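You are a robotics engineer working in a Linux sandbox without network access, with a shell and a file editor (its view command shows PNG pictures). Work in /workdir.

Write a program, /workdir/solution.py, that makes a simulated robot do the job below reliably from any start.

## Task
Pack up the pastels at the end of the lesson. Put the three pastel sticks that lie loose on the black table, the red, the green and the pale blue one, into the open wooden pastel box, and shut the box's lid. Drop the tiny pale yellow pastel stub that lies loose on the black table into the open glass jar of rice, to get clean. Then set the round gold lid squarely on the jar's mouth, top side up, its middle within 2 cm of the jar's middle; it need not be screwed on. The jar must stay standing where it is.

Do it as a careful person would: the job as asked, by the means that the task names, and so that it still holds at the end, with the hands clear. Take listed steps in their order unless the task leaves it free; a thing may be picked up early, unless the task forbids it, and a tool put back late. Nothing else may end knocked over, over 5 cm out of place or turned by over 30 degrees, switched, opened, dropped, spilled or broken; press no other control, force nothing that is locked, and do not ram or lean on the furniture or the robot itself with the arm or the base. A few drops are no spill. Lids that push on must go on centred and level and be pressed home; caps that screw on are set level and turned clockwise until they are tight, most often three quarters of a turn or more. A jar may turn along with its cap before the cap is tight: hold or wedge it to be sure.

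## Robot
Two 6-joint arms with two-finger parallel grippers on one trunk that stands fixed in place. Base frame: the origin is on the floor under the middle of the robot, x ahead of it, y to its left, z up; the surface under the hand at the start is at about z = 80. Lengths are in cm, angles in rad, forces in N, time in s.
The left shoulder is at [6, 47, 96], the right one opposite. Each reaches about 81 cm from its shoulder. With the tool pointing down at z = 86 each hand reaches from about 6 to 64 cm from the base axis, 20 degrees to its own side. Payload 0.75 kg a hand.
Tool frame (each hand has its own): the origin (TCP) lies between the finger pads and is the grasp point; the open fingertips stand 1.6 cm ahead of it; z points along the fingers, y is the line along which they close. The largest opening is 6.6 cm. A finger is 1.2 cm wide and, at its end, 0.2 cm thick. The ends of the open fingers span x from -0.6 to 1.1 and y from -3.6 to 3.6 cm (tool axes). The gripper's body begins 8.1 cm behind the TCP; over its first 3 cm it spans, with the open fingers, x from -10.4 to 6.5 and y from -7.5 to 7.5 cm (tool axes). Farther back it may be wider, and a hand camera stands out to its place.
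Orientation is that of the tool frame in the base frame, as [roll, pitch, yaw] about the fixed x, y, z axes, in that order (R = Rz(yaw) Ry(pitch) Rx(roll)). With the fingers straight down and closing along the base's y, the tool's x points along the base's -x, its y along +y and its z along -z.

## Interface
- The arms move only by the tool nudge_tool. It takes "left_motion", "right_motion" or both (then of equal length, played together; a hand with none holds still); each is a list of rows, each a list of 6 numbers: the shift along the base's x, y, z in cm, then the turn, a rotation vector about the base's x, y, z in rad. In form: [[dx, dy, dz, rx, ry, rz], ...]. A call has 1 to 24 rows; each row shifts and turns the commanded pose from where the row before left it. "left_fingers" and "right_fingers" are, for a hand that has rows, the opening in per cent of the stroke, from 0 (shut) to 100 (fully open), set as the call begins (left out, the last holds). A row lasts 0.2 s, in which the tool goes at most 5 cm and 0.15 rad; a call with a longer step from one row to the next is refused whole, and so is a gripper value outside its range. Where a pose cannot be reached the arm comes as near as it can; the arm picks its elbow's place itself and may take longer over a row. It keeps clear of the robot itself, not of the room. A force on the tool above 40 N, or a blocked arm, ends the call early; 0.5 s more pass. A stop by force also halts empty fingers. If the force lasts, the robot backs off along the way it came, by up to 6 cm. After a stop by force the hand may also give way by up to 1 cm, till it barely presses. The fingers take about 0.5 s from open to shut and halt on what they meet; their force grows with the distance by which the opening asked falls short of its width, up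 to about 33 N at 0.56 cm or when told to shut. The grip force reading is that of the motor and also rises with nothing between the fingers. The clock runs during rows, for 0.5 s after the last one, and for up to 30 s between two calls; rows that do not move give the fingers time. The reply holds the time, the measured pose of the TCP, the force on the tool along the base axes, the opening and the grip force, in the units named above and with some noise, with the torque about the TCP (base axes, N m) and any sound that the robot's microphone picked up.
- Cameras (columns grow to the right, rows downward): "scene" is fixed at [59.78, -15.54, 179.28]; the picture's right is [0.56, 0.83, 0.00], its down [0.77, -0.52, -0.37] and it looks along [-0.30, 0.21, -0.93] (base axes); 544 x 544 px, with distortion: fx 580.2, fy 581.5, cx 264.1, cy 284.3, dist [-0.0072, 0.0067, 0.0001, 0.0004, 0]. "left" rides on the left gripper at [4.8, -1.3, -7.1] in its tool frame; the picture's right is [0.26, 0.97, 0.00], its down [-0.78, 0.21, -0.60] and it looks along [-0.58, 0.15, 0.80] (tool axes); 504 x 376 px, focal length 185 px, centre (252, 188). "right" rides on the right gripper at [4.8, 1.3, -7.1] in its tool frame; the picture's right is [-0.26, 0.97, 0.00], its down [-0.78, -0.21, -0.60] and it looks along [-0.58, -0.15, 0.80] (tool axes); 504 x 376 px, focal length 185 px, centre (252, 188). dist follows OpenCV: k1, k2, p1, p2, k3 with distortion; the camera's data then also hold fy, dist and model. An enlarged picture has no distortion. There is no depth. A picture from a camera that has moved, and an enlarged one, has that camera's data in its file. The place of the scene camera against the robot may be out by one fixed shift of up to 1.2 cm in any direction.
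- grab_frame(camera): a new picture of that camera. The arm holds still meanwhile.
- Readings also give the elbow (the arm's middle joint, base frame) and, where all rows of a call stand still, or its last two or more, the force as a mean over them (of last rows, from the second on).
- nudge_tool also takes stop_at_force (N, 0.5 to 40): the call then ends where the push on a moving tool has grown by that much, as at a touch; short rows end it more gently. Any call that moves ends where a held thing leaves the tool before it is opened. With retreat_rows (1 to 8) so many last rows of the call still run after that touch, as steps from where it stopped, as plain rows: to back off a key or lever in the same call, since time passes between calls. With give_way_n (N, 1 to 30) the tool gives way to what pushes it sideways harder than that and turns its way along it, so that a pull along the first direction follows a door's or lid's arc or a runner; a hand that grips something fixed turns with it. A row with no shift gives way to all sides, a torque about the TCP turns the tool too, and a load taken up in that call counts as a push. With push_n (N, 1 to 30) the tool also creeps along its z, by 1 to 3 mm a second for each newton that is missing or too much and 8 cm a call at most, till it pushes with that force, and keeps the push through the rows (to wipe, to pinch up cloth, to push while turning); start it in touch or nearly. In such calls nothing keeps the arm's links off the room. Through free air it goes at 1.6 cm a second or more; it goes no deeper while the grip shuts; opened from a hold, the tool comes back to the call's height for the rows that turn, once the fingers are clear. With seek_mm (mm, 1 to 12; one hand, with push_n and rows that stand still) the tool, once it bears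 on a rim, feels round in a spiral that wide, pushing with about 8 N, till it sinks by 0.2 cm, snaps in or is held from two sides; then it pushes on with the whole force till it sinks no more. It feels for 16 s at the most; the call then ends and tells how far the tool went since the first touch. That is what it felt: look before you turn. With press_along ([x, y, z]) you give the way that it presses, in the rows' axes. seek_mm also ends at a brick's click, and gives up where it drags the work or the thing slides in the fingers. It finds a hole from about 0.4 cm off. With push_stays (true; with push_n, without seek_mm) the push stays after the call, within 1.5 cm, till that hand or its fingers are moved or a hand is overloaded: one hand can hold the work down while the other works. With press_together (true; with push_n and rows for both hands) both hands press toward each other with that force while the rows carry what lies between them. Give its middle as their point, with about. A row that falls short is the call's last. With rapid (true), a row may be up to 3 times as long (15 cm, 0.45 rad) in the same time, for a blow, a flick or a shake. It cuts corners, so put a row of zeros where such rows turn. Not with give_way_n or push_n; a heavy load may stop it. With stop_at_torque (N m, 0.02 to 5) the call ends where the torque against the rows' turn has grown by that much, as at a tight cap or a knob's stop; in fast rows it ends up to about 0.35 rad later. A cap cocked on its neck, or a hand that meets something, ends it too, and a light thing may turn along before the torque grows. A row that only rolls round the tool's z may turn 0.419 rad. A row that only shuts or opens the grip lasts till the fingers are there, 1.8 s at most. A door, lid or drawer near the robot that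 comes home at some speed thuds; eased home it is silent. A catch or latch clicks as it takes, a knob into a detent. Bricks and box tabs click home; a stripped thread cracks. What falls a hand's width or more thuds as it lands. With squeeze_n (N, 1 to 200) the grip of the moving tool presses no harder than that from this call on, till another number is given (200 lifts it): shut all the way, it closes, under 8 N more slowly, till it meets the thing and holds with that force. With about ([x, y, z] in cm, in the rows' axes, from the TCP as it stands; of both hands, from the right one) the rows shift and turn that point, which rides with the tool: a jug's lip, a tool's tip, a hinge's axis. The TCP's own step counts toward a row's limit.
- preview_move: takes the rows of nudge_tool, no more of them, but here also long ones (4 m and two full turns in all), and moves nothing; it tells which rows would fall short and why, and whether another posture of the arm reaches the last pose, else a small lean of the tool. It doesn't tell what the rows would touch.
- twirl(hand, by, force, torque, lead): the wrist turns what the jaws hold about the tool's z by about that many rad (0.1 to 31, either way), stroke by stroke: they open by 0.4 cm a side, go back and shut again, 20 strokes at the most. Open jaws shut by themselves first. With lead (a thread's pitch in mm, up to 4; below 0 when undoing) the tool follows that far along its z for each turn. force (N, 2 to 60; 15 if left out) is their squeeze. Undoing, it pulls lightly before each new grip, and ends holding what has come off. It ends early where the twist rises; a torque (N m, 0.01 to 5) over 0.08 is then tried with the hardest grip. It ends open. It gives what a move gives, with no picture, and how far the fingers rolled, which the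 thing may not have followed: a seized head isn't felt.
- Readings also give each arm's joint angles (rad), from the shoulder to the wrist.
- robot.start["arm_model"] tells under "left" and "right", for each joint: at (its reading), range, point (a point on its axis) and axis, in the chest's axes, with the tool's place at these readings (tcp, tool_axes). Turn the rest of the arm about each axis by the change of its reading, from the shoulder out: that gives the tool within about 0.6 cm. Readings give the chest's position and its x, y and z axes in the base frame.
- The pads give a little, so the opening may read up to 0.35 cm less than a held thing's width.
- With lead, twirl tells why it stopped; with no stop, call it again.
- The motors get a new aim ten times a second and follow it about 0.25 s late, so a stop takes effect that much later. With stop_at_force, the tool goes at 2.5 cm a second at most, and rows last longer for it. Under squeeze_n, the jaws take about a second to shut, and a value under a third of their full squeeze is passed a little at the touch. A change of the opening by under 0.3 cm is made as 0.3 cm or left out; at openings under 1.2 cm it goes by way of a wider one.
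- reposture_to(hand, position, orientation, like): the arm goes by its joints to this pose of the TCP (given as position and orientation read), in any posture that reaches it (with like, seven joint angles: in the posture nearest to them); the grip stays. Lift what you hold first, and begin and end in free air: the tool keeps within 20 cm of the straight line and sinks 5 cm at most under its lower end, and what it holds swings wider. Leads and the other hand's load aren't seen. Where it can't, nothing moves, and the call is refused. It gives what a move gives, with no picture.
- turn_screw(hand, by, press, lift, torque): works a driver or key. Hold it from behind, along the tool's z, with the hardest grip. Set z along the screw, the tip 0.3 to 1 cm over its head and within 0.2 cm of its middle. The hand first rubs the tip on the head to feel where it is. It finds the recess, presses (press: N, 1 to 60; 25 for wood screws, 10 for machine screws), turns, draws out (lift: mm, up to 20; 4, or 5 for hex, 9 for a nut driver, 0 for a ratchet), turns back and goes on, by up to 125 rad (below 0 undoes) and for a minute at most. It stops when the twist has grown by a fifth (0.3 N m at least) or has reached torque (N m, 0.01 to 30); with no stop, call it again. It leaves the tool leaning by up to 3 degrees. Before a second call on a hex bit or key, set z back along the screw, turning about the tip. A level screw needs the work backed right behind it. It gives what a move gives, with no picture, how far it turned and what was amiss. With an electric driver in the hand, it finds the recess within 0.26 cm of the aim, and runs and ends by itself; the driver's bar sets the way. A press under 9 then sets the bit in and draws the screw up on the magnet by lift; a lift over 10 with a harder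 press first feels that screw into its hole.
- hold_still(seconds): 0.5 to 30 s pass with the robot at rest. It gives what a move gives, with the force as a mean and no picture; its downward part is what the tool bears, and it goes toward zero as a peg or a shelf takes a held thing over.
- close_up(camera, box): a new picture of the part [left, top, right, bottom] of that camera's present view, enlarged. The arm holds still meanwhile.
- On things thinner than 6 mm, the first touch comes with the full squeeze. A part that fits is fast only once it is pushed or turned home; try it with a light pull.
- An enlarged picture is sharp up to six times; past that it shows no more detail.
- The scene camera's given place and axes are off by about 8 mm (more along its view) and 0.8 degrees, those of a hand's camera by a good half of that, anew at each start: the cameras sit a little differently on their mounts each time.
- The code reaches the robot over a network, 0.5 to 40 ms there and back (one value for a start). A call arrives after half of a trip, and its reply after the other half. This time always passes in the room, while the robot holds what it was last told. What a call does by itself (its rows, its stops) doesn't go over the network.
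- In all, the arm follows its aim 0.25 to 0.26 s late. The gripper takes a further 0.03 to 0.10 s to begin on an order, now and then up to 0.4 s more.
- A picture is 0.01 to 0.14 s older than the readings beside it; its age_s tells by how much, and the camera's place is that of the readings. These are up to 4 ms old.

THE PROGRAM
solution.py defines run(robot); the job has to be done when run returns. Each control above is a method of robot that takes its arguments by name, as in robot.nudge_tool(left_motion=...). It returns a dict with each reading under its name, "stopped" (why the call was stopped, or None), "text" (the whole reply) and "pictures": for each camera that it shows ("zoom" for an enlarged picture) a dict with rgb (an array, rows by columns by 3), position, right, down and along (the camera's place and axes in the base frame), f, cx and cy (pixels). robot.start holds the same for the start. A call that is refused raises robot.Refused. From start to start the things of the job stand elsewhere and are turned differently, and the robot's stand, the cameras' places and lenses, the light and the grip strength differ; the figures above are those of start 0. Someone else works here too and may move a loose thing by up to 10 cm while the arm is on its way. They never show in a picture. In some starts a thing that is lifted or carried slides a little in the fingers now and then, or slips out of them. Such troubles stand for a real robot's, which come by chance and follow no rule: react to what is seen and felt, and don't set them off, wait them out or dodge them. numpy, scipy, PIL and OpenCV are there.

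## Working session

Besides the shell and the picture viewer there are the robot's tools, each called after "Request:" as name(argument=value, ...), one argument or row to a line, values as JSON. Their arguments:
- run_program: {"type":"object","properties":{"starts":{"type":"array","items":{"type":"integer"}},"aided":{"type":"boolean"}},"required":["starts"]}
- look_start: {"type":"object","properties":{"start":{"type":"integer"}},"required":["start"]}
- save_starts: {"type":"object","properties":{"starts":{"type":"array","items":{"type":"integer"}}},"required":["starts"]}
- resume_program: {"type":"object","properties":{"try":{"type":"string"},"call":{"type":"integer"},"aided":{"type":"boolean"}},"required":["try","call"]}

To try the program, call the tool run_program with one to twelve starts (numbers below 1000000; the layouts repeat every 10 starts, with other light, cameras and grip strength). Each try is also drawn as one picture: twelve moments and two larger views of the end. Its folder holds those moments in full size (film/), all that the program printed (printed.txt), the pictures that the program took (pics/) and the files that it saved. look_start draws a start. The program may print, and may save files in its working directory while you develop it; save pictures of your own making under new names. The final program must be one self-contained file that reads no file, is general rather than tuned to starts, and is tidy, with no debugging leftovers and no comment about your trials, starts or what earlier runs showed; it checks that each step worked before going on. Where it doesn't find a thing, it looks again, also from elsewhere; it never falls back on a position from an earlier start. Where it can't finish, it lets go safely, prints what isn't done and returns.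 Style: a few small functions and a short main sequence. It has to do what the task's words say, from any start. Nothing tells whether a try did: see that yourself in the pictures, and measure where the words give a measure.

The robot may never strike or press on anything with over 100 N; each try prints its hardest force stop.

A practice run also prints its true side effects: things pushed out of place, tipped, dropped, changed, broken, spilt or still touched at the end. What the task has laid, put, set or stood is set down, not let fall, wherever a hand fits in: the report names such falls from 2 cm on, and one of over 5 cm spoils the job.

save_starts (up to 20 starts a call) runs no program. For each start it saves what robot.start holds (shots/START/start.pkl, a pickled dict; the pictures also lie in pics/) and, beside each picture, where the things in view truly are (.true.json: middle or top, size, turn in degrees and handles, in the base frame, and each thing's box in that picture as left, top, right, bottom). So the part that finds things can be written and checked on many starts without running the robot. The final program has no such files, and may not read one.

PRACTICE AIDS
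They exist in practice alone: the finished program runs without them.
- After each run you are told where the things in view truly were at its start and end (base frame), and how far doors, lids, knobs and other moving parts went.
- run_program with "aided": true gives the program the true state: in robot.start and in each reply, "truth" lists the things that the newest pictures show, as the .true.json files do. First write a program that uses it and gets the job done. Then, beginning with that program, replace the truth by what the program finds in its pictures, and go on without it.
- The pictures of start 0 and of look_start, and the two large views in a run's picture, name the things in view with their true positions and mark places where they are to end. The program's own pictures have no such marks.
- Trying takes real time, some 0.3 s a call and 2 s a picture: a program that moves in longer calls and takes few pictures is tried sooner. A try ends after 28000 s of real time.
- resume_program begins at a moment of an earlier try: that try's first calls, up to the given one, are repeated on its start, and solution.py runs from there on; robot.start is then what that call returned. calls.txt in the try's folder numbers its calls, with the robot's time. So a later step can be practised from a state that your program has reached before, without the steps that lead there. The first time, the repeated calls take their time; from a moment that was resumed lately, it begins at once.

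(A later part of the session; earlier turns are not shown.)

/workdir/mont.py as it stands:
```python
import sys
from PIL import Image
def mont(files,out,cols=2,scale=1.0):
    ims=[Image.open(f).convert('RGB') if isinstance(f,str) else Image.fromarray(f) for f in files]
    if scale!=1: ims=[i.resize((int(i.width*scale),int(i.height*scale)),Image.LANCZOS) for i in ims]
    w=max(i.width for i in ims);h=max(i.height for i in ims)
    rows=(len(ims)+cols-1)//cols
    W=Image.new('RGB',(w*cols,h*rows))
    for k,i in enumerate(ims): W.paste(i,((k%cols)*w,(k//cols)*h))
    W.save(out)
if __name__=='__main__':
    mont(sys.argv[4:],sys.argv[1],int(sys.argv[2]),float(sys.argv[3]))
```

```bash
cd /workdir && cat src/e_arm.py src/f_scene.py
```

```text
# ---------------------------------------------------------------- the arms

SIDES = {"left": 1, "right": -1}
TIP = np.array([0.35, 0.0, 1.57])
FULL_OPENING = 6.6
JOINTS = [0, 1, 3, 4, 5, 6]
FRICTION_LAG = np.array([0.002, 0.017, 0.007, 0.002, 0.002, 0.002])
ERROR_SPREAD = np.array([2.0, 2.0, 0.5, 0.015, 0.01, 0.02, 0.02, 0.03, 0.03, 0.03])

Pose = namedtuple("Pose", "tip axes")


def facing(yaw, pitch=0.0):
    """Tool axes with the hand camera behind the fingers, which lean forward by pitch."""
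    return turn("z", yaw) @ turn("y", -pitch) @ np.diag([-1.0, 1.0, -1.0])


def raised(pose, height):
    return Pose(pose.tip + height * UP, pose.axes)


def finger_edges(opening):
    """The straight edges of both fingers, from the point between their tips, in tool axes."""
    back, across = np.linspace(0.15, 3.8, 10), np.linspace(-0.4, 0.4, 10)
    inner = opening / 2 + 0.03 + 0.095 * back
    one = np.array([np.c_[0.5 + 0.2 * back, inner, -back],
                    np.c_[-0.5 - 0.345 * back, inner, -back],
                    np.c_[0.5 + 0.2 * back, inner + 0.145 + 0.34 * back, -back],
                    np.c_[across, 0 * across + opening / 2 + 0.03, 0 * across]])
    return np.concatenate([one, one * [1, -1, 1]])


def solid(*spans, step=2.2):
    """Points that fill a block, given by its span along each axis."""
    return lattice(*[np.linspace(a, b, int((b - a) / step) + 2) for a, b in spans]).reshape(-1, 3)


def finger_points(opening):
    """Points on the outside of both fingers, from the point between their tips, in tool axes."""
    across, side, back = solid((0, 1), (-1, 1), (0, 5), step=0.5).T
    return np.c_[0.5 + 0.2 * back - across * (1 + 0.545 * back), side * (opening / 2 + 0.17 + 0.435 * back), -back]


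def hand_points(opening):
    """Points on the hand above its fingertips, from the point between the tips, in tool axes."""
    side = opening / 2 + 2.3
    blocks = [((-3.3, 2.4), (-side, side), (-8.7, -5.0)), ((-2.6, 2.0), (-7.5, 7.5), (-11.4, -8.7)),
              ((-4.2, 3.0), (-3.5, 3.5), (-25.0, -9.7)), ((-11.6, -4.2), (-2.6, 2.6), (-15.0, -10.8)),
              ((2.0, 6.2), (-2.5, 2.5), (-10.7, -8.6))]
    return np.concatenate([solid(*spans) for spans in blocks])


class Arm:
    """One arm, moved by the true pose of the point between its fingertips."""

    def __init__(self, robot, side):
        self.robot, self.side, self.reply = robot, side, robot.start
        self.model = robot.start["arm_model"][side]
        self.chest = np.array(robot.start["chest position"])
        self.limits = np.array(self.model["range"])[JOINTS] + [0.08, -0.08]
        self.lag = np.zeros(6)
        self.error_turn, self.error_shift = np.eye(3), np.zeros(3)
        camera, read = View(robot.start["pictures"][side]), self.pose()
        self.mount = camera.moved((camera.place - read.tip) @ read.axes, read.axes.T @ camera.axes)
        self.looks, self.load, self.finger_views = [], [], []
        self.rest = Pose(np.array([24.0, 42.0 * SIDES[side], 109.0]), facing(0))

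    def reading(self, name):
        return self.reply[f"{self.side}_{name}"]

    def opening(self):
        return self.reading("grip_width")

    def pose(self):
        axes = Rotation.from_euler("xyz", self.reading("orientation")).as_matrix()
        return self.true_pose(self.reading("position") + axes @ TIP, axes)

    def true_pose(self, tip, axes):
        return Pose(tip + self.error_shift, self.error_turn @ axes)

    def forward(self, joints):
        """Tool point and axes as the readings would give them, and their rates by the joints."""
        axes, origin, lines = np.eye(3), self.chest, []
        for angle, i in zip(joints, JOINTS):
            axis, point = np.array(self.model["axis"][i]), np.array(self.model["point"][i])
            lines.append((axes @ axis, origin + axes @ point))
            bend = cv2.Rodrigues(axis * (angle - self.model["at"][i]))[0]
            origin, axes = origin + axes @ (point - bend @ point), axes @ bend
        point, (ways, pivots) = origin + axes @ self.model["tcp"], np.swapaxes(lines, 0, 1)
        return point, axes @ np.transpose(self.model["tool_axes"]), np.c_[np.cross(ways, point - pivots), ways].T

    def pose_at(self, joints):
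        point, axes, _ = self.forward(joints)
        return self.true_pose(point + axes @ TIP, axes)

    def solve(self, pose, joints=None):
        """Joint angles for a pose, near the given ones or else with the elbow up; None if out of reach."""
        axes = self.error_turn.T @ pose.axes
        point, fresh = pose.tip - self.error_shift - axes @ TIP, joints is None
        if fresh:
            waist = np.arctan2(*(point - self.chest - self.model["point"][0])[1::-1]) * self.model["axis"][0][2]
            heading = np.arctan2(-axes[1, 0], -axes[0, 0]) * self.model["axis"][0][2]
            joints = np.array([waist, 0.3, 1.5, 0, 1.2, waist - heading])
        for _ in range(30):
            at, at_axes, rates = self.forward(joints)
            miss = np.r_[point - at, cv2.Rodrigues(axes @ at_axes.T)[0].ravel()]
            if abs(miss).max() < 1e-4:
                if fresh:
                    joints[5] = (joints[5] + np.pi) % (2 * np.pi) - np.pi
                fits = (joints > self.limits[:, 0]) & (joints < self.limits[:, 1])
                return joints if fits.all() and joints[2] > 0.4 and joints[4] > 0.2 else None
            step = np.linalg.lstsq(rates, miss, rcond=None)[0]
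            joints = joints + step * min(1, 0.4 / abs(step).max())
        return None

    def joints(self):
        read = np.array(self.reading("joint angles"))[JOINTS]
        exact = self.solve(self.pose(), read)
        return read if exact is None else exact

    def send(self, rows, **options):
        self.reply = self.robot.nudge_tool(**{f"{self.side}_motion": rows}, **options)
        if 'ound' in self.reply['text'] or self.reply['stopped']: log('   TEXT', self.reply['time'], self.reply['stopped'], self.pose().tip, [l for l in self.reply['text'].splitlines() if 'ound' in l])
        note(self, rows, options)
        return self.reply["stopped"]

    def follow(self, path):
        """Go through these joint angles, leading each joint by what its friction holds it back."""
        at = self.joints()
        for first in range(0, len(path), 12):
            aims, last, lag = [at + self.lag], at, self.lag
            for joints in path[first:first + 12]:
                lag = np.where(abs(joints - last) > 0.0012, np.sign(joints - last) * FRICTION_LAG, lag)
                aims.append(joints + lag)
                last = joints
            poses, rows = [self.forward(aim)[:2] for aim in aims], []
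            for (p, a), (q, b) in zip(poses, poses[1:]):
                row = np.r_[q - p, rotation_between(a, b)]
                parts = 1 + (np.linalg.norm(row[:3]) > 4.9 or np.linalg.norm(row[3:]) > 0.145)
                rows += [(row / parts).tolist()] * parts
            stopped = self.send(rows)
            self.lag, at = (lag, last) if first + 12 < len(path) and not stopped else (
                np.clip(aims[-1] - self.joints(), -FRICTION_LAG, FRICTION_LAG), None)
            if stopped:
                raise Trouble(f"the {self.side} arm was stopped: {stopped}")

    def line(self, start, joints, goal, step):
        """Joint angles along the straight line between two poses; None if out of reach."""
        spin, path = rotation_between(start.axes, goal.axes), []
        count = int(max(np.linalg.norm(goal.tip - start.tip) / step, np.linalg.norm(spin) / 0.1)) + 1
        for f in np.arange(1, count + 1) / count:
            axes = Rotation.from_rotvec(f * spin).as_matrix() @ start.axes
            joints = self.solve(Pose(start.tip + f * (goal.tip - start.tip), axes), joints)
            if joints is None:
                return None
            path.append(joints)
        return path

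    def move(self, goal, step=1.5, within=None, tries=6):
        """Go straight to a pose; with within, correct until the tips are that near. Returns the miss."""
        for _ in range(tries):
            path = self.line(self.pose(), self.joints(), goal, step)
            if path is None:
                raise Trouble(f"the {self.side} arm cannot reach {goal.tip.round(1)}")
            self.follow(path)
            miss = self.pose().tip - goal.tip
            log('   move', goal.tip, 'err', miss, np.degrees(rotation_between(goal.axes, self.pose().axes)), self.reading('wrist_force'))
            if within is None or np.linalg.norm(miss * [1, 1, 0.5]) < within:
                break
        return miss

    def route(self, goal, height):
        """Joint angles that go up to a height, across, and down to the goal; None if out of reach."""
        start, joints, end = self.pose(), self.joints(), self.solve(goal)
        if end is None:
            return None
        up = self.line(start, joints, raised(start, max(0, height - start.tip[2])), 2.5)
        down = self.line(goal, end, raised(goal, max(0, height - goal.tip[2])), 2.5)
        if up is None or down is None:
            return None
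        count = int(np.max(abs(down[-1] - up[-1]) / [0.05, 0.06, 0.07, 0.12, 0.12, 0.14])) + 2
        return up + list(np.linspace(up[-1], down[-1], count)[1:-1]) + down[::-1] + [end]

    def travel(self, goal, obstacles):
        """Go to a pose in free air by the lowest route that keeps clear of the obstacles."""
        body = np.concatenate([hand_points(self.opening()), finger_points(self.opening())] + self.load)
        best = (0.3, None)
        for height in TABLE + np.arange(4.5, 30, 1.5):
            path = self.route(goal, height)
            if path is not None:
                gaps = [clearance(self.pose_at(joints), body, obstacles) for joints in path]
                gap = min(gaps) - min(0, gaps[0] - 2, gaps[-1] - 2)
                best = max(best, (gap, path), key=lambda option: option[0])
                if gap > 1.8:
                    break
        if best[1] is None:
            raise Trouble(f"the {self.side} arm has no clear way to {goal.tip.round(1)}")
        log('  travel', self.side, 't', self.reply['time'], goal.tip, 'height', height, 'gap', best[0], 'rows', len(best[1]))
        self.follow(best[1])
        self.move(goal)

    def grip(self, opening, force=12):
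        options = {f"{self.side}_fingers": min(100, 100 * opening / FULL_OPENING), "squeeze_n": force}
        self.send([[0] * 6] * (6 if opening == 0 else 2), **options)
        log('   grip', self.side, opening, '->', self.opening(), self.reading('finger_force'))

    def view(self, box=None):
        """A picture, enlarged to box if given, with the fingers and their load masked out."""
        view, pose = View(take_picture(self.robot, self.side, box), self.mount.place, self.mount.axes), self.pose()
        half = self.opening() / 2
        parts = [np.array([(x, s * (half + y), z) for z, xs, ys in ((0.1, (-0.7, 0.7), (-0.15, 0.35)),
                                                                   (-6, (-3.3, 2.2), (0.3, 3.0)))
                           for x in xs for y in ys]) for s in (-1, 1)]
        for part in parts + self.load:
            cv2.fillConvexPoly(view.clear, cv2.convexHull(np.int32(view.pixels(part))), 0)
        return view.moved(pose.tip + pose.axes @ view.place, pose.axes @ view.axes)

    def close_up(self, centre, half):
        """An enlarged view of what lies within half of centre."""
        pose = self.pose()
        return self.view(zoom_box(self.mount, (centre - pose.tip) @ pose.axes, half))

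    def finger_view(self):
        return View(take_picture(self.robot, self.side, [132, 100, 372, 279]), self.mount.place, self.mount.axes)

    def calibrate(self):
        """Find how the camera sits on the hand from views of the fully open fingers."""
        edges, views = finger_edges(self.opening()), self.finger_views + [self.finger_view()]
        offset, support = fit_edges(views, lambda tries: edges + tries[:, None, None], [0, 0, 0], [1.7] * 3, 31)
        log('calibrate', self.side, offset, support)
        if support < 0.2:
            raise Trouble(f"the {self.side} camera does not show its fingers")
        self.mount.place = self.mount.place - offset

    def error_rates(self):
        """How the hand's error here follows from the map's shift and turn and the joints' offsets."""
        point, axes, rates = self.forward(self.joints())
        rates[:3] += np.cross(rates[3:].T, axes @ TIP).T
        return np.c_[np.eye(6, 3), np.r_[np.cross(UP, point), UP], rates]

    def expect(self):
        """Set the hand's error to what the earlier looks suggest for this posture."""
        rows, errors = [np.diag(1 / ERROR_SPREAD)], [0 * ERROR_SPREAD]
        for joints, rates, error, height in self.looks:
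            noise = np.repeat([0.08, 0.004], 3) * (1 + np.linalg.norm(joints - self.joints())) * (height / 12) ** TUNE.get('hp', 1.5)
            rows.append(rates / noise[:, None])
            errors.append(error / noise)
        error = self.error_rates() @ np.linalg.lstsq(np.vstack(rows), np.concatenate(errors), rcond=None)[0]
        self.error_shift, self.error_turn = error[:3], Rotation.from_rotvec(error[3:]).as_matrix()

    def look(self, chart):
        """Take a picture and learn from it where the hand truly is; returns the placed view."""
        self.expect()
        prior = self.view()
        dump('look', prior, side=self.side, box=chart.box.__dict__)
        self.dbg = (self.error_shift, self.error_turn)
        view = chart.place(prior, not self.looks)
        if view is None:
            raise Trouble(f"the {self.side} camera's picture does not match the table")
        pose, axes = self.pose(), view.axes @ self.mount.axes.T
        self.error_turn = axes @ pose.axes.T @ self.error_turn
        self.error_shift = self.error_shift + view.place - axes @ self.mount.place - pose.tip
        error = np.r_[self.error_shift, rotation_between(np.eye(3), self.error_turn)]
        self.looks.append((self.joints(), self.error_rates(), error, view.place[2] - TABLE))
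        log('  look', self.side, self.pose().tip, 'shift', self.error_shift, 'turn', np.degrees(error[3:]), 'new', self.error_shift - self.dbg[0], np.degrees(rotation_between(self.dbg[1], self.error_turn)), 'area', round(view.dbg))
        return view


def take_picture(robot, camera, box=None):
    reply = robot.grab_frame(camera=camera) if box is None else robot.close_up(camera=camera, box=box)
    _truth[0] = (reply.get('truth'), reply.get('time'))  # dbg
    return reply["pictures"][camera if box is None else "zoom"]


def zoom_box(view, centre, half):
    """The part of a view that shows what lies within half of centre."""
    size = np.array(view.rgb.shape[1::-1])
    half = size / size.min() * min(size.min() / 2, half * view.focal[0] / ((centre - view.place) @ view.axes[:, 2]))
    middle = np.clip(view.pixels(centre), half, size - half)
    return np.int32(np.r_[middle - half, middle + half].round()).tolist()


def clearance(pose, points, obstacles):
    """The least distance from these points of the hand to any obstacle."""
    world = pose.tip + points @ pose.axes.T
    return min(distance(world).min() for distance in obstacles)


def beyond(excess):
    """Signed distance to a solid, from how far a point lies outside it along each of its axes."""
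    return np.linalg.norm(np.maximum(excess, 0), axis=-1) + np.minimum(excess.max(-1), 0)


def block(centre, axes, half):
    return lambda points: beyond(abs((points - centre) @ axes) - half)


def post(centre, radius, height):
    return lambda points: beyond(np.c_[np.linalg.norm(points[:, :2] - centre[:2], axis=1) - radius,
                                       points[:, 2] - TABLE - height])


# ---------------------------------------------------------------- the scene

class Scene:
    """The fixed camera, its height put right by the box's known size, and the map that it gives."""

    def __init__(self, robot):
        self.robot, self.whole = robot, View(take_picture(robot, "scene"))
        rough = rough_box(self.whole)
        self.box, scale, _ = fit_box(self.zoom(rough.origin, 17), rough)
        place = at_height(self.whole.place, TABLE + (self.whole.place[2] - TABLE) / scale)
        self.whole = self.whole.moved(place, self.whole.axes)
        if not self.find_open_box():
            raise Trouble("the open pastel box is not to be seen")
        self.survey()

    def zoom(self, centre, half):
        """An enlarged view of what lies within half of centre."""
        return View(take_picture(self.robot, "scene", zoom_box(self.whole, centre, half)), self.whole.place)

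    def find_open_box(self):
        """Measure the box and see which of its slots are empty; False if it does not show open."""
        rough = rough_box(View(take_picture(self.robot, "scene"), self.whole.place))
        view = self.zoom(rough.origin, 17)
        box, scale, support = fit_box(view, rough)
        log('box', box.origin, box.yaw, 'cam', view.place, scale, support)
        if support > 0.5:
            box.empty = [slot for slot in SLOTS if slot_looks(view, box, slot)[0]]
            self.box, self.box_view = box, view
            dump('box', view, box=box.__dict__)
        return support > 0.5

    def survey(self):
        self.views = [self.zoom(self.box.to_world([x, y, 0]), 17) for x in (-12, 9) for y in (-36, -12, 12, 36)]
        for v in self.views: dump('tile', v, box=self.box.__dict__)
        self.chart = Map(self.box, self.views)
```

```bash
cd /workdir && cat src/g_find.py src/h_job.py
```

```text
# ---------------------------------------------------------------- finding things

Find = namedtuple("Find", "doubt centre yaw")
Pastel = namedtuple("Pastel", "length tint")

PASTELS = {"red stick": Pastel(5.35, (0.95, -0.28)), "green stick": Pastel(5.3, (-0.4, -0.67)),
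           "blue stick": Pastel(3.8, (-0.15, 0.03)), "stub": Pastel(2.05, (0.04, -0.16))}
STICKS = ("red stick", "green stick", "blue stick")
SLOTS = list(itertools.product((-1, 1), range(-3, 4)))


def disc(radius, cell=CELL):
    return cv2.getStructuringElement(cv2.MORPH_ELLIPSE, (2 * int(radius / cell) + 1,) * 2)


def tint_of(colours):
    """How much redder and bluer than green these colours are on the whole."""
    level = np.log(colours.reshape(-1, 3).mean(0) + 10)
    return level[[0, 2]] - level[1]


def open_table(box, ground):
    x, y, _ = np.moveaxis(box.to_local(ground), -1, 0)
    return (x > -19) & ((abs(x) > BOX_HALF[0]) | (abs(y) > BOX_HALF[1]))


def surest(finds, limit):
    return min((find for find in finds if find.doubt < limit), key=lambda find: find.doubt, default=None)


def pastel_finds(view, box, pastel):
    """Small bright things on the dark table, rated by how unlike this pastel they look."""
    ground = view.ground(TABLE + PASTEL_RADIUS)
    rgb, seen = view.sample(ground)
    level = blur(np.log(rgb.max(2) + 10), 1)
    contrast = cv2.morphologyEx(level, cv2.MORPH_TOPHAT, disc(1.3))
    hidden, table = cv2.dilate(np.uint8(~seen), disc(0.15)) > 0, open_table(box, ground)
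    for rank, threshold in enumerate((0.4, 0.6, 0.85)):
        mask = cv2.morphologyEx(np.uint8(table & (contrast > threshold)), cv2.MORPH_OPEN, disc(0.35))
        count, labels, stats, _ = cv2.connectedComponentsWithStats(mask)
        for i in range(1, count):
            spot = labels == i
            if 1.5 < stats[i, cv2.CC_STAT_AREA] * CELL ** 2 < 13 and not hidden[spot].any():
                around = cv2.dilate(np.uint8(spot), disc(0.9)) > cv2.dilate(np.uint8(spot), disc(0.3))
                lift = np.median(level[spot]) - level[around & table & seen]
                variances, ways = np.linalg.eigh(np.cov(ground[spot][:, :2].T))
                centre = ground[spot].mean(0)
                slant = abs((centre - view.place)[:2] @ ways / (view.place - centre)[2])
                size = [1.45 * np.hypot(1, slant[0]), pastel.length + 1.1 * (np.hypot(1, 1.3 * slant[1]) - 1)]
                misfit = np.r_[(np.sqrt(12 * variances) - size) / ([0.2, 0.25] + 0.15 * slant),
                               (tint_of(rgb[spot]) - pastel.tint) / (0.1 + 0.12 * np.abs(pastel.tint).max()),
                               min(0, np.median(lift) - 0.7) / 0.15, np.mean(lift < 0.3) / 0.06, rank * 0.7]
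                view.misfits = getattr(view, 'misfits', []) + [(misfit, slant, np.sqrt(12 * variances) - size, tint_of(rgb[spot]))]  # dbg
                yield Find((misfit ** 2).sum(), centre, np.degrees(np.arctan2(*ways[::-1, 1])))


def circles(centres, z, radii):
    """Level circles, counter-clockwise, for each centre and each radius."""
    angles = np.linspace(0, 2 * np.pi, 48)
    unit = np.c_[np.cos(angles), np.sin(angles), 0 * angles]
    return np.insert(centres, 2, z, axis=1)[:, None, None] + np.multiply.outer(radii, unit)


def fit_circles(view, centre, z, radii, signed):
    best, support = fit_edges([view], lambda tries: circles(tries, z, radii), centre[:2], [0.9] * 2, 31, signed, 1.3)
    return Find(1 - support, at_height(best, z), 0.0)


def round_spots(view, box, z, grainy):
    """The middles of bright discs of a lid's size that are grainy, or else smooth."""
    cell = 0.12
    ground = view.ground(z, cell)
    rgb, seen = view.sample(ground)
    level, usable = np.log(rgb[..., :2].mean(2) + 10), seen & open_table(box, ground)
    grain = cv2.medianBlur(blur(abs(level - blur(level, 1.5)), 1), 5)
    marked = usable & (blur(level, 2) > np.percentile(level[seen], 25) + 0.5) & ((grain > 0.025) == grainy)
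    inner, outer = np.float32(disc(2.5, cell)), np.float32(disc(5.0, cell))
    cv2.circle(outer, (len(outer) // 2,) * 2, int(3.5 / cell), 0, -1)
    score = np.subtract(*(cv2.filter2D(np.float32(marked), -1, kernel / kernel.sum()) for kernel in (inner, outer)))
    score = blur(score, 3)
    peaks = (score > 0.5) & (score == cv2.dilate(score, disc(3, cell)))
    view.dbg = score[peaks]
    return ground[peaks]


def find_thing(name, views, box):
    """Where the thing stands on the table, or None."""
    if name == "lid":
        return surest((fit_circles(view, spot, TABLE + LID_HEIGHT, [LID_RADIUS - 0.03], True)
                       for view in views for spot in round_spots(view, box, TABLE + LID_HEIGHT, False)), 0.35)
    if name == "jar":
        return surest((fit_circles(view, spot, TABLE + RING_HEIGHT, RING_RADII, False)
                       for view in views for spot in round_spots(view, box, TABLE + RICE_HEIGHT, True)), 0.56)
    return surest((find for view in views for find in pastel_finds(view, box, PASTELS[name])), 11)


def stub_in_rice(view, jar):
    """Whether a smooth bright thing lies on the grains in the jar."""
    ground = patch(at_height(jar, TABLE + RICE_HEIGHT + PASTEL_RADIUS), 4, 0.05)
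    rgb, seen = view.sample(ground)
    level = np.log(rgb.mean(2) + 10)
    grain = blur(abs(level - blur(level, 2.5)), 4)
    rice = seen & (np.linalg.norm((ground - jar)[..., :2], axis=-1) < 2.9)
    bright = rice & (blur(level, 4) > np.median(level[rice]) - 0.1)
    view.dbg = grain[bright].min() / np.median(grain[rice])
    return grain[bright].min() < 0.3 * np.median(grain[rice])


def slot_looks(view, box, slot):
    """Whether a slot shows its dusty floor rather than a smooth stick, and its tint."""
    strip = lattice(np.arange(-1.0, 1.0, 0.06), np.arange(-0.3, 0.3, 0.06), [PASTEL_RADIUS])[:, :, 0]
    rgb = view.sample(box.slot_floor(slot) + strip @ box.axes.T)[0]
    level = np.log(rgb.mean(2) + 10)
    grain = np.median(abs(level - cv2.blur(level, (1, 9))).mean(1))
    view.dbg = grain
    return grain > 0.025, tint_of(rgb)


# ---------------------------------------------------------------- taking things

Grasp = namedtuple("Grasp", "arm heading pitch opening")
Handling = namedtuple("Handling", "half depth force openings pitches")

HANDLING = {name: Handling((pastel.length / 2, 0.73, 0.68), 0.15, 12, (3.2, 2.7, 2.3), (25, 35, 15))
            for name, pastel in PASTELS.items()}
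HANDLING["stub"] = HANDLING["stub"]._replace(pitches=(0, 15, -15, 25, -25, 35))
HANDLING["lid"] = Handling((3.05, 3.05, 0.75), 0.4, 15, (FULL_OPENING,), (0, 15, -15, 25, -25, 35))


def holding_pose(name, foot, heading, pitch):
    """The pose in which the fingers hold a thing that rests on the point foot."""
    return Pose(foot + (HANDLING[name].depth + 0.5 * abs(np.sin(np.radians(pitch)))) * UP, facing(heading, pitch))


class Table:
    """The arms, the scene, and where each loose thing was last seen."""

    def __init__(self, robot):
        self.arms = {side: Arm(robot, side) for side in SIDES}
        for arm in self.arms.values():
            arm.finger_views.append(arm.finger_view())
            arm.move(arm.rest, step=4)
            arm.finger_views.append(arm.finger_view())
        self.scene, self.busy, self.grasp, self.things = Scene(robot), None, None, {}
        self.take_stock()
        self.slots = {name: min(self.box.empty, default=None, key=lambda slot: np.linalg.norm(
            slot_looks(self.scene.box_view, self.box, slot)[1] - PASTELS[name].tint)) for name in STICKS}
        log('slots', self.slots)

    def take_stock(self):
        self.box, self.chart = self.scene.box, self.scene.chart
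        jar = self.things.get("jar")
        self.things = {name: find_thing(name, self.scene.views, self.box) for name in [*HANDLING, "jar"]}
        self.things["jar"] = self.things["jar"] or jar
        for k, v in self.things.items(): log('found', k, v and self.box.to_local(v.centre), v and v.yaw, v and v.doubt)

    def recover(self):
        """Back off, see whether the hand still holds its thing, and look the table over afresh."""
        arm = self.busy
        if arm:
            arm.send([[0, 0, 1.5, 0, 0, 0]] * 3 + [[0] * 6] * 3)
            if arm.opening() < 1.0:
                arm.load, self.grasp = [], None
        self.park()
        if not self.scene.find_open_box():
            self.box.opening = 0
        self.scene.survey()
        self.take_stock()

    def obstacles(self, without=None):
        box = self.box
        solids = [block(box.to_world([0, 0, 0]), box.axes, [*BOX_HALF, BOX_HEIGHT]),
                  block(box.cover_point(box.opening, COVER_LENGTH / 2 + 0.3, 0, COVER_THICKNESS / 2),
                        box.axes @ turn("y", box.opening), [COVER_LENGTH / 2 + 0.3, BOX_HALF[1], COVER_THICKNESS / 2])]
        for name, find in self.things.items():
            if find is None or name == without:
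                continue
            if name in PASTELS:
                solids.append(block(find.centre, turn("z", find.yaw), HANDLING[name].half))
            else:
                solids.append(post(find.centre, JAR_RADIUS if name == "jar" else LID_RADIUS,
                                   JAR_HEIGHT if name == "jar" else find.centre[2] - TABLE))
        return solids

    def park(self):
        if self.busy:
            self.busy.travel(self.busy.rest, self.obstacles())
        self.busy = None

    def use(self, arm):
        """Get the other arm out of the way; on first use, find out where this one truly is."""
        if arm is not self.busy:
            self.park()
        self.busy = arm
        if not arm.looks:
            arm.travel(Pose(self.box.to_world([-7, 27 * SIDES[arm.side], 19]), facing(0)), self.obstacles())
            arm.calibrate()
            arm.look(self.chart)
        return arm

    def look_for(self, name):
        """Where the busy hand's camera sees the thing now."""
        arm, expected = self.busy, self.things[name]
        whole = arm.look(self.chart)
        near = arm.close_up(expected.centre, 7)
        dump(name, near, box=self.box.__dict__, name=name, expected=tuple(expected))
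        dump('whole', whole, box=self.box.__dict__, name=name, expected=tuple(expected))
        find = find_thing(name, [near], self.box) or find_thing(name, [whole], self.box)
        if find is None:
            raise Trouble(f"the {name} is not where it was seen")
        log('  seen', name, find.centre - expected.centre, find.yaw, find.doubt)
        self.things[name] = find
        return find

    def plan(self, name, goal):
        """The roomiest way to take a thing such that the same arm can bring it to goal(arm, pitch)."""
        find, handling, others = self.things[name], HANDLING[name], self.obstacles(name)
        floor = [block(at_height(find.centre, 0), np.eye(3), [200, 200, TABLE])]
        headings = find.yaw + np.arange(0, 360, {"lid": 15, "stub": 90}.get(name, 180))
        options = []
        for arm, (rank, pitch) in itertools.product(self.arms.values(), enumerate(handling.pitches)):
            for heading in headings if goal(arm, pitch) else []:
                pose = holding_pose(name, at_height(find.centre, TABLE), heading, pitch)
                joints = arm.solve(pose)
                if joints is None or arm.solve(raised(pose, 7)) is None:
                    continue
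                endwise = name == "stub" and abs(np.sin(np.radians(heading - find.yaw))) > 0.5
                for opening in np.array(handling.openings) + 0.6 * endwise:
                    room = min(clearance(pose, finger_points(opening), others) / 0.6,
                               clearance(pose, hand_points(opening), others + floor) / 1.8)
                    cost = (rank + 2 * endwise + 2 * (max(handling.openings) + 0.6 * endwise - opening)
                            + 0.3 * joints[5] ** 2 + 2 * max(0, 1.0 - joints[2]) + 12 * max(0, 1 - room))
                    if room > 0.1:
                        options.append((cost, Grasp(arm, heading, pitch, opening)))
        if not options:
            raise Trouble(f"no hand can get at the {name}")
        cost, grasp = min(options, key=lambda option: option[0])
        log('plan', name, grasp.arm.side, *grasp[1:], 'cost', cost, len(options))
        return grasp

    def approach(self, name, grasp):
        """Close in on the thing, looking at each stop; the pose to take it in, or None if it has moved."""
        arm, find, heading = self.use(grasp.arm), self.things[name], grasp.heading
        arm.grip(grasp.opening)
        pose = holding_pose(name, at_height(find.centre, TABLE), heading, grasp.pitch)
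        arm.travel(raised(pose, 6), self.obstacles())
        for height in (2.2, 1.5):
            before, find = find, self.look_for(name)
            twist = (find.yaw - before.yaw + 90) % 180 - 90
            if np.linalg.norm(find.centre - before.centre) > 1 or abs(twist) > 20:
                return None
            heading += twist
            pose = holding_pose(name, at_height(find.centre, TABLE), heading, grasp.pitch)
            arm.move(raised(pose, height), within=0.13)
        return pose

    def pick(self, name, goal):
        """Take a thing off the table, unless it is in hand already; returns the grasp that holds it."""
        if self.grasp:
            self.use(self.grasp.arm)
            return self.grasp
        if self.things[name] is None:
            raise Trouble(f"the {name} is not to be seen")
        for _ in range(4):
            grasp = self.plan(name, goal)
            pose = self.approach(name, grasp)
            if pose:
                break
        else:
            raise Trouble(f"the {name} does not keep its place")
        arm, find, half = grasp.arm, self.things[name], np.array(HANDLING[name].half)
        if arm.move(pose, step=0.5, within=0.15, tries=3)[2] > 0.4:
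            raise Trouble(f"the fingers do not get down beside the {name}")
        arm.grip(0, HANDLING[name].force)
        if not 2 * half[1] - 0.5 < arm.opening() < grasp.opening - 0.25:
            raise Trouble(f"the fingers missed the {name}")
        outline = solid(*np.c_[-half, half], step=1.0) @ turn("z", find.yaw).T + at_height(find.centre, TABLE + half[2])
        arm.load, self.things[name] = [(outline - arm.pose().tip) @ arm.pose().axes], None
        self.grasp = grasp
        dump('gripped', arm.close_up(arm.pose().tip, 5), pose=tuple(arm.pose()), name=name, box=self.box.__dict__)
        arm.move(raised(pose, 3.5))
        return grasp

    def release(self, extra):
        """Open the fingers by so much and go up."""
        arm, self.grasp = self.busy, None
        arm.load = []
        arm.grip(arm.opening() + extra)
        arm.move(raised(arm.pose(), 5))
```

```bash
cd /workdir && cat src/i_steps.py src/z_main.py dev/log.py; cat all.txt | head -60
```

```text
# ---------------------------------------------------------------- the steps

def reachable(arm, poses):
    """The first of these poses that the arm can reach, also from above; or None."""
    return next((pose for pose in poses
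                 if arm.solve(pose) is not None and arm.solve(raised(pose, 4.5)) is not None), None)


def pack_stick(table, name):
    box, slot = table.box, table.slots[name]

    def goal(arm, pitch):
        pose = holding_pose(name, box.slot_floor(slot), box.yaw, pitch)
        return clearance(pose, hand_points(2), table.obstacles()) > 1.2 and reachable(arm, [pose])

    grasp = table.pick(name, goal)
    arm, pose = grasp.arm, goal(grasp.arm, grasp.pitch)
    arm.travel(raised(pose, 3.4), table.obstacles())
    arm.look(table.chart)
    arm.move(raised(pose, 1.7), within=0.15)
    arm.look(table.chart)
    dump('held', arm.close_up(arm.pose().tip, 5), pose=tuple(arm.pose()), name=name, box=box.__dict__)
    arm.move(raised(pose, 0.9), within=0.13)
    arm.move(pose, step=0.5, within=0.15, tries=2)
    table.release(0.55)
    arm.look(table.chart)
    view = arm.close_up(box.slot_floor(slot), 6)
    dump('slot', view, box=box.__dict__, slot=slot, name=name)
    log('LOOKS', slot_looks(view, box, slot), 1000 * view.dbg)
    if slot_looks(view, box, slot)[0]:
        raise Trouble(f"the {name} does not show in its slot")
    if slot in box.empty:
        box.empty.remove(slot)


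def straddling(box, opening, side, gap):
    """The pose in which the fingers reach round the cover's left edge, which rests on the lower one."""
    tilt = np.interp(opening, [10, 70], [35, 0])
    axes = box.axes @ turn("y", opening) @ turn("z", 10) @ turn("x", tilt) @ [[-1, 0, 0], [0, 0, -1], [0, -1, 0]]
    return Pose(box.cover_point(opening, 14.5, side, 0) - gap / 2 * axes[:, 1], axes)


def lower_cover(table):
    box, arm, wide, narrow = table.box, table.use(table.arms["left"]), FULL_OPENING, 3.0
    start = box.opening - 10
    arm.grip(wide)
    arm.travel(straddling(box, start, 18, wide), table.obstacles())
    arm.look(table.chart)
    arm.move(straddling(box, start, 17, wide), within=0.3)
    arm.move(straddling(box, start, 11.3, wide), step=1.0)
    for gap, openings in ((narrow, (85, 70, 55)), (wide, (45, 30, 15))):
        arm.grip(gap)
        for box.opening in openings:
            arm.move(straddling(box, box.opening, 11.3, gap), step=1.0)
    arm.look(table.chart)
    arm.move(straddling(box, 8, 11.3, wide), step=0.5, within=0.2)
    arm.move(straddling(box, 3, 11.6, wide), step=0.4)
    arm.move(straddling(box, 1.5, 15.5, wide), step=0.4)
    box.opening = 0
    arm.move(raised(straddling(box, 1.5, 17, wide), 5))


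def shut_box(table):
    if table.box.opening > 60:
        lower_cover(table)
    box, arm = table.box, table.use(table.arms["left"])
    top = Pose(box.cover_point(0, 15, 5, COVER_THICKNESS), facing(box.yaw - 45))
    arm.grip(0)
    arm.travel(raised(top, 4), table.obstacles())
    arm.look(table.chart)
    arm.move(raised(top, 1), within=0.2)
    ajar = arm.move(raised(top, -0.8), step=0.3)[2] - 0.8
    log('AJAR', ajar)
    arm.move(raised(top, 5))
    if ajar > 0.35:
        raise Trouble("the box's lid stands ajar")


def over_mouth(table, name, arm, pitch, height):
    """The pose that holds a thing so high over the jar's mouth."""
    foot = at_height(table.things["jar"].centre, TABLE + JAR_HEIGHT + height)
    outward = np.degrees(np.arctan2(*(foot - arm.chest - arm.model["point"][0])[1::-1]))
    poses = [holding_pose(name, foot, outward + spin, pitch) for spin in (0, 45, -45, 90, -90, 135, -135)]
    return reachable(arm, poses)


def sight_jar(table, name, arm, pitch):
    """Bring the hand's camera over the jar and measure the jar's neck past what the fingers hold."""
    for height in (3.5, 2.0):
        pose = over_mouth(table, name, arm, pitch, height)
        pose = Pose(pose.tip - 2.7 * pose.axes[:, 0] * [1, 1, 0], pose.axes)
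        if height > 3:
            arm.travel(pose, table.obstacles())
        else:
            arm.move(pose, within=0.25)
        arm.look(table.chart)
        view = arm.close_up(table.things["jar"].centre, 6)
        find = fit_circles(view, table.things["jar"].centre, TABLE + RING_HEIGHT, RING_RADII, False)
        dump('jar', view, box=table.box.__dict__, expected=tuple(table.things["jar"]), name=name, pose=tuple(arm.pose()))
        log('  seen jar', find.centre - table.things["jar"].centre, find.doubt)
        if find.doubt > 0.62:
            raise Trouble("the jar is not where it was seen")
        table.things["jar"] = find
    return view


def drop_stub(table):
    arm, pitch = table.arms["right"], 0
    if table.grasp or table.things["stub"]:
        arm, _, pitch, _ = table.pick("stub", lambda arm, pitch: over_mouth(table, "stub", arm, pitch, 0))
        sight_jar(table, "stub", arm, pitch)
        arm.move(over_mouth(table, "stub", arm, pitch, 1.0), within=0.25)
        arm.move(over_mouth(table, "stub", arm, pitch, -1.0), step=0.7)
        table.release(0.7)
    view = sight_jar(table, "stub", table.use(arm), pitch)
    log('INRICE', stub_in_rice(view, table.things["jar"].centre), view.dbg)
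    if not stub_in_rice(view, table.things["jar"].centre):
        raise Trouble("the stub does not show in the rice")


def cap_jar(table):
    arm, _, pitch, _ = table.pick("lid", lambda arm, pitch: over_mouth(table, "lid", arm, pitch, 0))
    sight_jar(table, "lid", arm, pitch)
    dump('held', arm.close_up(arm.pose().tip, 5), pose=tuple(arm.pose()), name='lid', jar=table.things['jar'].centre, box=table.box.__dict__)
    arm.move(over_mouth(table, "lid", arm, pitch, 0.9), within=0.1)
    arm.move(over_mouth(table, "lid", arm, pitch, 0.4), within=0.08)
    for h in (-0.2, -0.7, -1.3):
        arm.move(over_mouth(table, "lid", arm, pitch, h), step=0.3)
    table.release(1)
    dump('capped', arm.close_up(arm.pose().tip - 5 * UP, 6), jar=table.things['jar'].centre)


def attempt(robot, table, step, *names):
    """Do a step, looking the table over after each mishap; whether it got done."""
    for count in range(4):
        try:
            if count:
                table.recover()
            step(table, *names)
            return True
        except (Trouble, robot.Refused) as trouble:
            print(trouble)
            log("TROUBLE", trouble)
    return False


def run(robot):
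    table = Table(robot)
    if all([attempt(robot, table, pack_stick, name) for name in STICKS]):
        attempt(robot, table, shut_box)
    if attempt(robot, table, drop_stub):
        attempt(robot, table, cap_jar)
    table.park()
import pickle
np.set_printoptions(precision=2, suppress=True, linewidth=170)
_lf=open('log.txt' if __name__!='lib' else '/dev/null','w')
def log(*a):
    print(*[round(float(x),2) if isinstance(x,(float,np.floating)) else x for x in a], file=_lf, flush=True)


_n=[0]; _truth=[None]
def dump(tag, view, **kw):
    if __name__=='lib': return
    d=dict(view.__dict__); d['rgb']=np.uint8(view.rgb); d['clear']=np.uint8(view.clear); _n[0]+=1; kw['truth']=_truth[0]
    pickle.dump((d,kw),open('v%03d_%s.pkl'%(_n[0],tag.replace(' ','')),'wb'))


_notes=[]
def note(arm, rows, options):
    r=arm.reply
    _notes.append((arm.side, np.array(rows), options, {k:v for k,v in r.items() if k!='pictures'}))
    pickle.dump(_notes,open('notes.pkl','wb'))


--- start 0 [27.88, 8.04, 111.41] [26.57, -11.69, 111.41] [0.0, 0.01, 95.99] [ 59.78 -15.54 179.28]
   s scarlet pastel {'centre': [36.9, 20.1, 80.6], 'size': [5.4, 1.5, 1.3], 'yaw': 109.0}
   s wooden pastel box {'centre': [40.0, 2.0, 81.1], 'size': [27.0, 17.0, 2.2], 'yaw': -90.0}
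   s leaf green pastel {'centre': [41.2, 33.3, 80.6], 'size': [5.4, 1.4, 1.3], 'yaw': 87.0}
   s sky blue pastel {'centre': [28.1, 11.0, 80.7], 'size': [3.8, 1.5, 1.3], 'yaw': 174.0}
   s pastel box lid {'centre': [51.9, 2.0, 90.5], 'handles': [[53.8, 2.0, 99.3]], 'axis': [0.0, 1.0, 0.0], 'pivot': [48.7, 2.0, 82.2], 'now': 104.0, 'shut_open': [0.0, 104.0]}
   s butter pastel stub {'centre': [34.0, -20.4, 80.7], 'size': [2.1, 1.5, 1.4], 'yaw': -31.0}
   s rice jar {'centre': [42.6, -19.3, 86.4], 'size': [7.2, 7.2, 12.8], 'yaw': -21.0}
   s jar lid {'centre': [40.0, -31.0, 80.7], 'size': [6.1, 6.1, 1.5], 'yaw': -90.0}
   s lemon pastel {'centre': [35.7, 9.4, 81.5], 'size': [4.4, 1.4, 1.3], 'yaw': 3.0}
   s gold pastel {'centre': [36.3, 5.5, 81.4], 'size': [4.5, 1.4, 1.3], 'yaw': 2.0}
   s white pastel {'centre': [36.0, 12.9, 81.5], 'size': [5.8, 1.5, 1.3], 'yaw': -1.0}
   s ochre pastel {'centre': [36.0, 2.1, 81.5], 'size': [5.4, 1.5, 1.3], 'yaw': -1.0}
   s rose pastel {'centre': [35.8, -8.9, 81.4], 'size': [5.8, 1.4, 1.3], 'yaw': 1.0}
   s crimson pastel {'centre': [36.0, -5.2, 81.4], 'size': [5.5, 1.4, 1.3], 'yaw': 0.0}
   s cobalt pastel {'centre': [43.8, 9.2, 81.4], 'size': [2.9, 1.4, 1.3], 'yaw': 2.0}
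   s turquoise pastel {'centre': [44.1, 5.6, 81.4], 'size': [4.3, 1.4, 1.3], 'yaw': -2.0}
--- start 1 [26.43, 12.06, 111.39] [26.67, -11.55, 111.36] [-0.01, -0.0, 96.01] [ 53.42  -5.15 181.48]
   s scarlet pastel {'centre': [31.6, 21.7, 80.6], 'size': [5.4, 1.5, 1.3], 'yaw': -32.0}
   s wooden pastel box {'centre': [40.0, 2.0, 81.1], 'size': [27.0, 17.0, 2.2], 'yaw': -90.0}
   s leaf green pastel {'centre': [47.4, 26.6, 80.6], 'size': [5.4, 1.4, 1.3], 'yaw': 82.0}
   s sky blue pastel {'centre': [29.1, 7.9, 80.7], 'size': [3.8, 1.5, 1.3], 'yaw': 96.0}
   s pastel box lid {'centre': [51.9, 2.0, 90.5], 'handles': [[53.8, 2.0, 99.3]], 'axis': [0.0, 1.0, 0.0], 'pivot': [48.7, 2.0, 82.2], 'now': 104.0, 'shut_open': [0.0, 104.0]}
   s butter pastel stub {'centre': [35.7, -24.7, 80.7], 'size': [2.1, 1.5, 1.4], 'yaw': -166.0}
   s rice jar {'centre': [38.7, -18.4, 86.4], 'size': [7.2, 7.2, 12.8], 'yaw': -8.0}
   s jar lid {'centre': [40.0, -31.0, 80.7], 'size': [6.1, 6.1, 1.5], 'yaw': -90.0}
   s white pastel {'centre': [36.0, 12.9, 81.5], 'size': [5.8, 1.5, 1.3], 'yaw': -1.0}
   s lemon pastel {'centre': [35.7, 9.4, 81.5], 'size': [4.4, 1.4, 1.3], 'yaw': 3.0}
   s rose pastel {'centre': [35.8, -8.9, 81.4], 'size': [5.8, 1.4, 1.3], 'yaw': 1.0}
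   s crimson pastel {'centre': [36.0, -5.2, 81.4], 'size': [5.5, 1.4, 1.3], 'yaw': 0.0}
   s gold pastel {'centre': [36.3, 5.5, 81.4], 'size': [4.5, 1.4, 1.3], 'yaw': 2.0}
   s ochre pastel {'centre': [36.0, 2.1, 81.5], 'size': [5.4, 1.5, 1.3], 'yaw': -1.0}
   s cobalt pastel {'centre': [43.8, 9.2, 81.4], 'size': [2.9, 1.4, 1.3], 'yaw': 2.0}
   s ash grey pastel {'centre': [44.1, -8.9, 81.4], 'size': [5.8, 1.5, 1.3], 'yaw': 2.0}
--- start 2 [28.6, 21.0, 114.42] [28.5, -5.5, 111.31] [0.01, 0.01, 95.99] [ 58.67  -2.43 180.9 ]
   s scarlet pastel {'centre': [38.9, 37.1, 80.6], 'size': [5.4, 1.5, 1.3], 'yaw': 19.0}
   s wooden pastel box {'centre': [45.0, 12.0, 81.1], 'size': [27.0, 17.0, 2.2], 'yaw': -90.0}
   s leaf green pastel {'centre': [48.6, 41.0, 80.6], 'size': [5.4, 1.4, 1.3], 'yaw': -49.0}
   s sky blue pastel {'centre': [31.4, 23.0, 80.7], 'size': [3.8, 1.5, 1.3], 'yaw': 89.0}
   s pastel box lid {'centre': [56.9, 12.0, 90.5], 'handles': [[58.8, 12.0, 99.3]], 'axis': [0.0, 1.0, 0.0], 'pivot': [53.7, 12.0, 82.2], 'now': 104.0, 'shut_open': [0.0, 104.0]}
   s butter pastel stub {'centre': [50.8, -15.1, 80.7], 'size': [2.1, 1.5, 1.4], 'yaw': -82.0}
   s rice jar {'centre': [43.1, -7.7, 86.4], 'size': [7.2, 7.2, 12.8], 'yaw': -90.0}
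   s jar lid {'centre': [45.0, -21.0, 80.7], 'size': [6.1, 6.1, 1.5], 'yaw': -90.0}
   s rose pastel {'centre': [40.8, 1.1, 81.4], 'size': [5.8, 1.4, 1.3], 'yaw': 1.0}
   s crimson pastel {'centre': [41.0, 4.8, 81.4], 'size': [5.5, 1.4, 1.3], 'yaw': 0.0}
   s lemon pastel {'centre': [40.7, 19.4, 81.5], 'size': [4.4, 1.4, 1.3], 'yaw': 3.0}
   s white pastel {'centre': [41.0, 22.9, 81.5], 'size': [5.8, 1.5, 1.3], 'yaw': -1.0}
   s gold pastel {'centre': [41.3, 15.5, 81.4], 'size': [4.5, 1.4, 1.3], 'yaw': 2.0}
   s ochre pastel {'centre': [41.0, 12.1, 81.5], 'size': [5.4, 1.5, 1.3], 'yaw': -1.0}
   s ash grey pastel {'centre': [49.1, 1.1, 81.4], 'size': [5.8, 1.5, 1.3], 'yaw': 2.0}
   s umber pastel {'centre': [49.1, 4.6, 81.5], 'size': [4.3, 1.5, 1.3], 'yaw': 3.0}
--- start 3 [31.0, 17.1, 111.41] [28.76, -4.28, 111.26] [0.0, 0.0, 95.98] [ 53.32 -15.83 183.74]
   s scarlet pastel {'centre': [36.3, 29.7, 80.6], 'size': [5.4, 1.5, 1.3], 'yaw': -8.0}
   s wooden pastel box {'centre': [40.0, 12.0, 81.1], 'size': [27.0, 17.0, 2.2], 'yaw': -90.0}
   s leaf green pastel {'centre': [38.1, 41.7, 80.6], 'size': [5.4, 1.4, 1.3], 'yaw': -157.0}
   s sky blue pastel {'centre': [26.8, 13.7, 80.7], 'size': [3.8, 1.5, 1.3], 'yaw': 53.0}
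   s pastel box lid {'centre': [51.9, 12.0, 90.5], 'handles': [[53.8, 12.0, 99.3]], 'axis': [0.0, 1.0, 0.0], 'pivot': [48.7, 12.0, 82.2], 'now': 104.0, 'shut_open': [0.0, 104.0]}
   s butter pastel stub {'centre': [27.3, -28.2, 80.7], 'size': [2.1, 1.5, 1.4], 'yaw': -123.0}
   s rice jar {'centre': [33.2, -7.2, 86.4], 'size': [7.2, 7.2, 12.8], 'yaw': -100.0}
   s jar lid {'centre': [40.0, -21.0, 80.7], 'size': [6.1, 6.1, 1.5], 'yaw': -90.0}
```

```bash
cd /workdir; ls runs; ls dev; cat dev/fake.py dev/data.py
```

```text
002_start0
003_start0
004_start0
005_start0
006_start0
007_start0
008_start1
008_start10
008_start11
008_start12
008_start2
008_start3
008_start4
008_start5
008_start6
008_start7
008_start8
008_start9
009_start0
010_start0
011_start0
012_start0
013_start1
013_start2
013_start3
013_start4
013_start5
013_start6
base.py
data.py
fake.py
fing.py
lag.pkl
lib.py
log.py
m1.py
m2.py
m3.py
p1.py
p2.py
p3.py
reg.py
replay.pkl
replay.py
t1.py
t10.py
t11.py
t2.py
t3.py
t4.py
t5.py
t6.py
t7.py
t8.py
t9.py
vis.py
zbox.pkl
from data import *
class FakeRobot:
    def __init__(s,k=0): s.start=pickle.load(open('shots/%d/start.pkl'%k,'rb'))
import sys,pickle,json,glob,time; sys.path[:0]=['dev','.']
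from lib import *
from mont import mont
def obj(cls,d):
    o=cls.__new__(cls); o.__dict__.update(d)
    if cls is View and 'clear' not in d: o.clear=np.ones(o.rgb.shape[:2],np.float32)
    return o
def load(s):
    f=glob.glob('runs/00[78]_start%d/log.pkl'%s)[0]; d=pickle.load(open(f,'rb'))
    box=obj(Box,d['box']); views=[obj(View,v) for v in d['views']]
    T={t['name']:t for t in json.load(open('shots/%d/pics/000_scene.true.json'%s))['things']}
    c0=np.array(T['wooden pastel box']['centre']); c0[2]=80
    for t in T.values(): t['w']=box.to_world(np.array(t['centre'])-c0)
    return box,views,T,d
def lv(f):
    d,kw=pickle.load(open(f,'rb')); d['rgb']=np.float32(d['rgb']); d['clear']=np.float32(d['clear'])
    if 'box' in kw: kw['box']=obj(Box,kw['box'])
    return obj(View,d),kw
```

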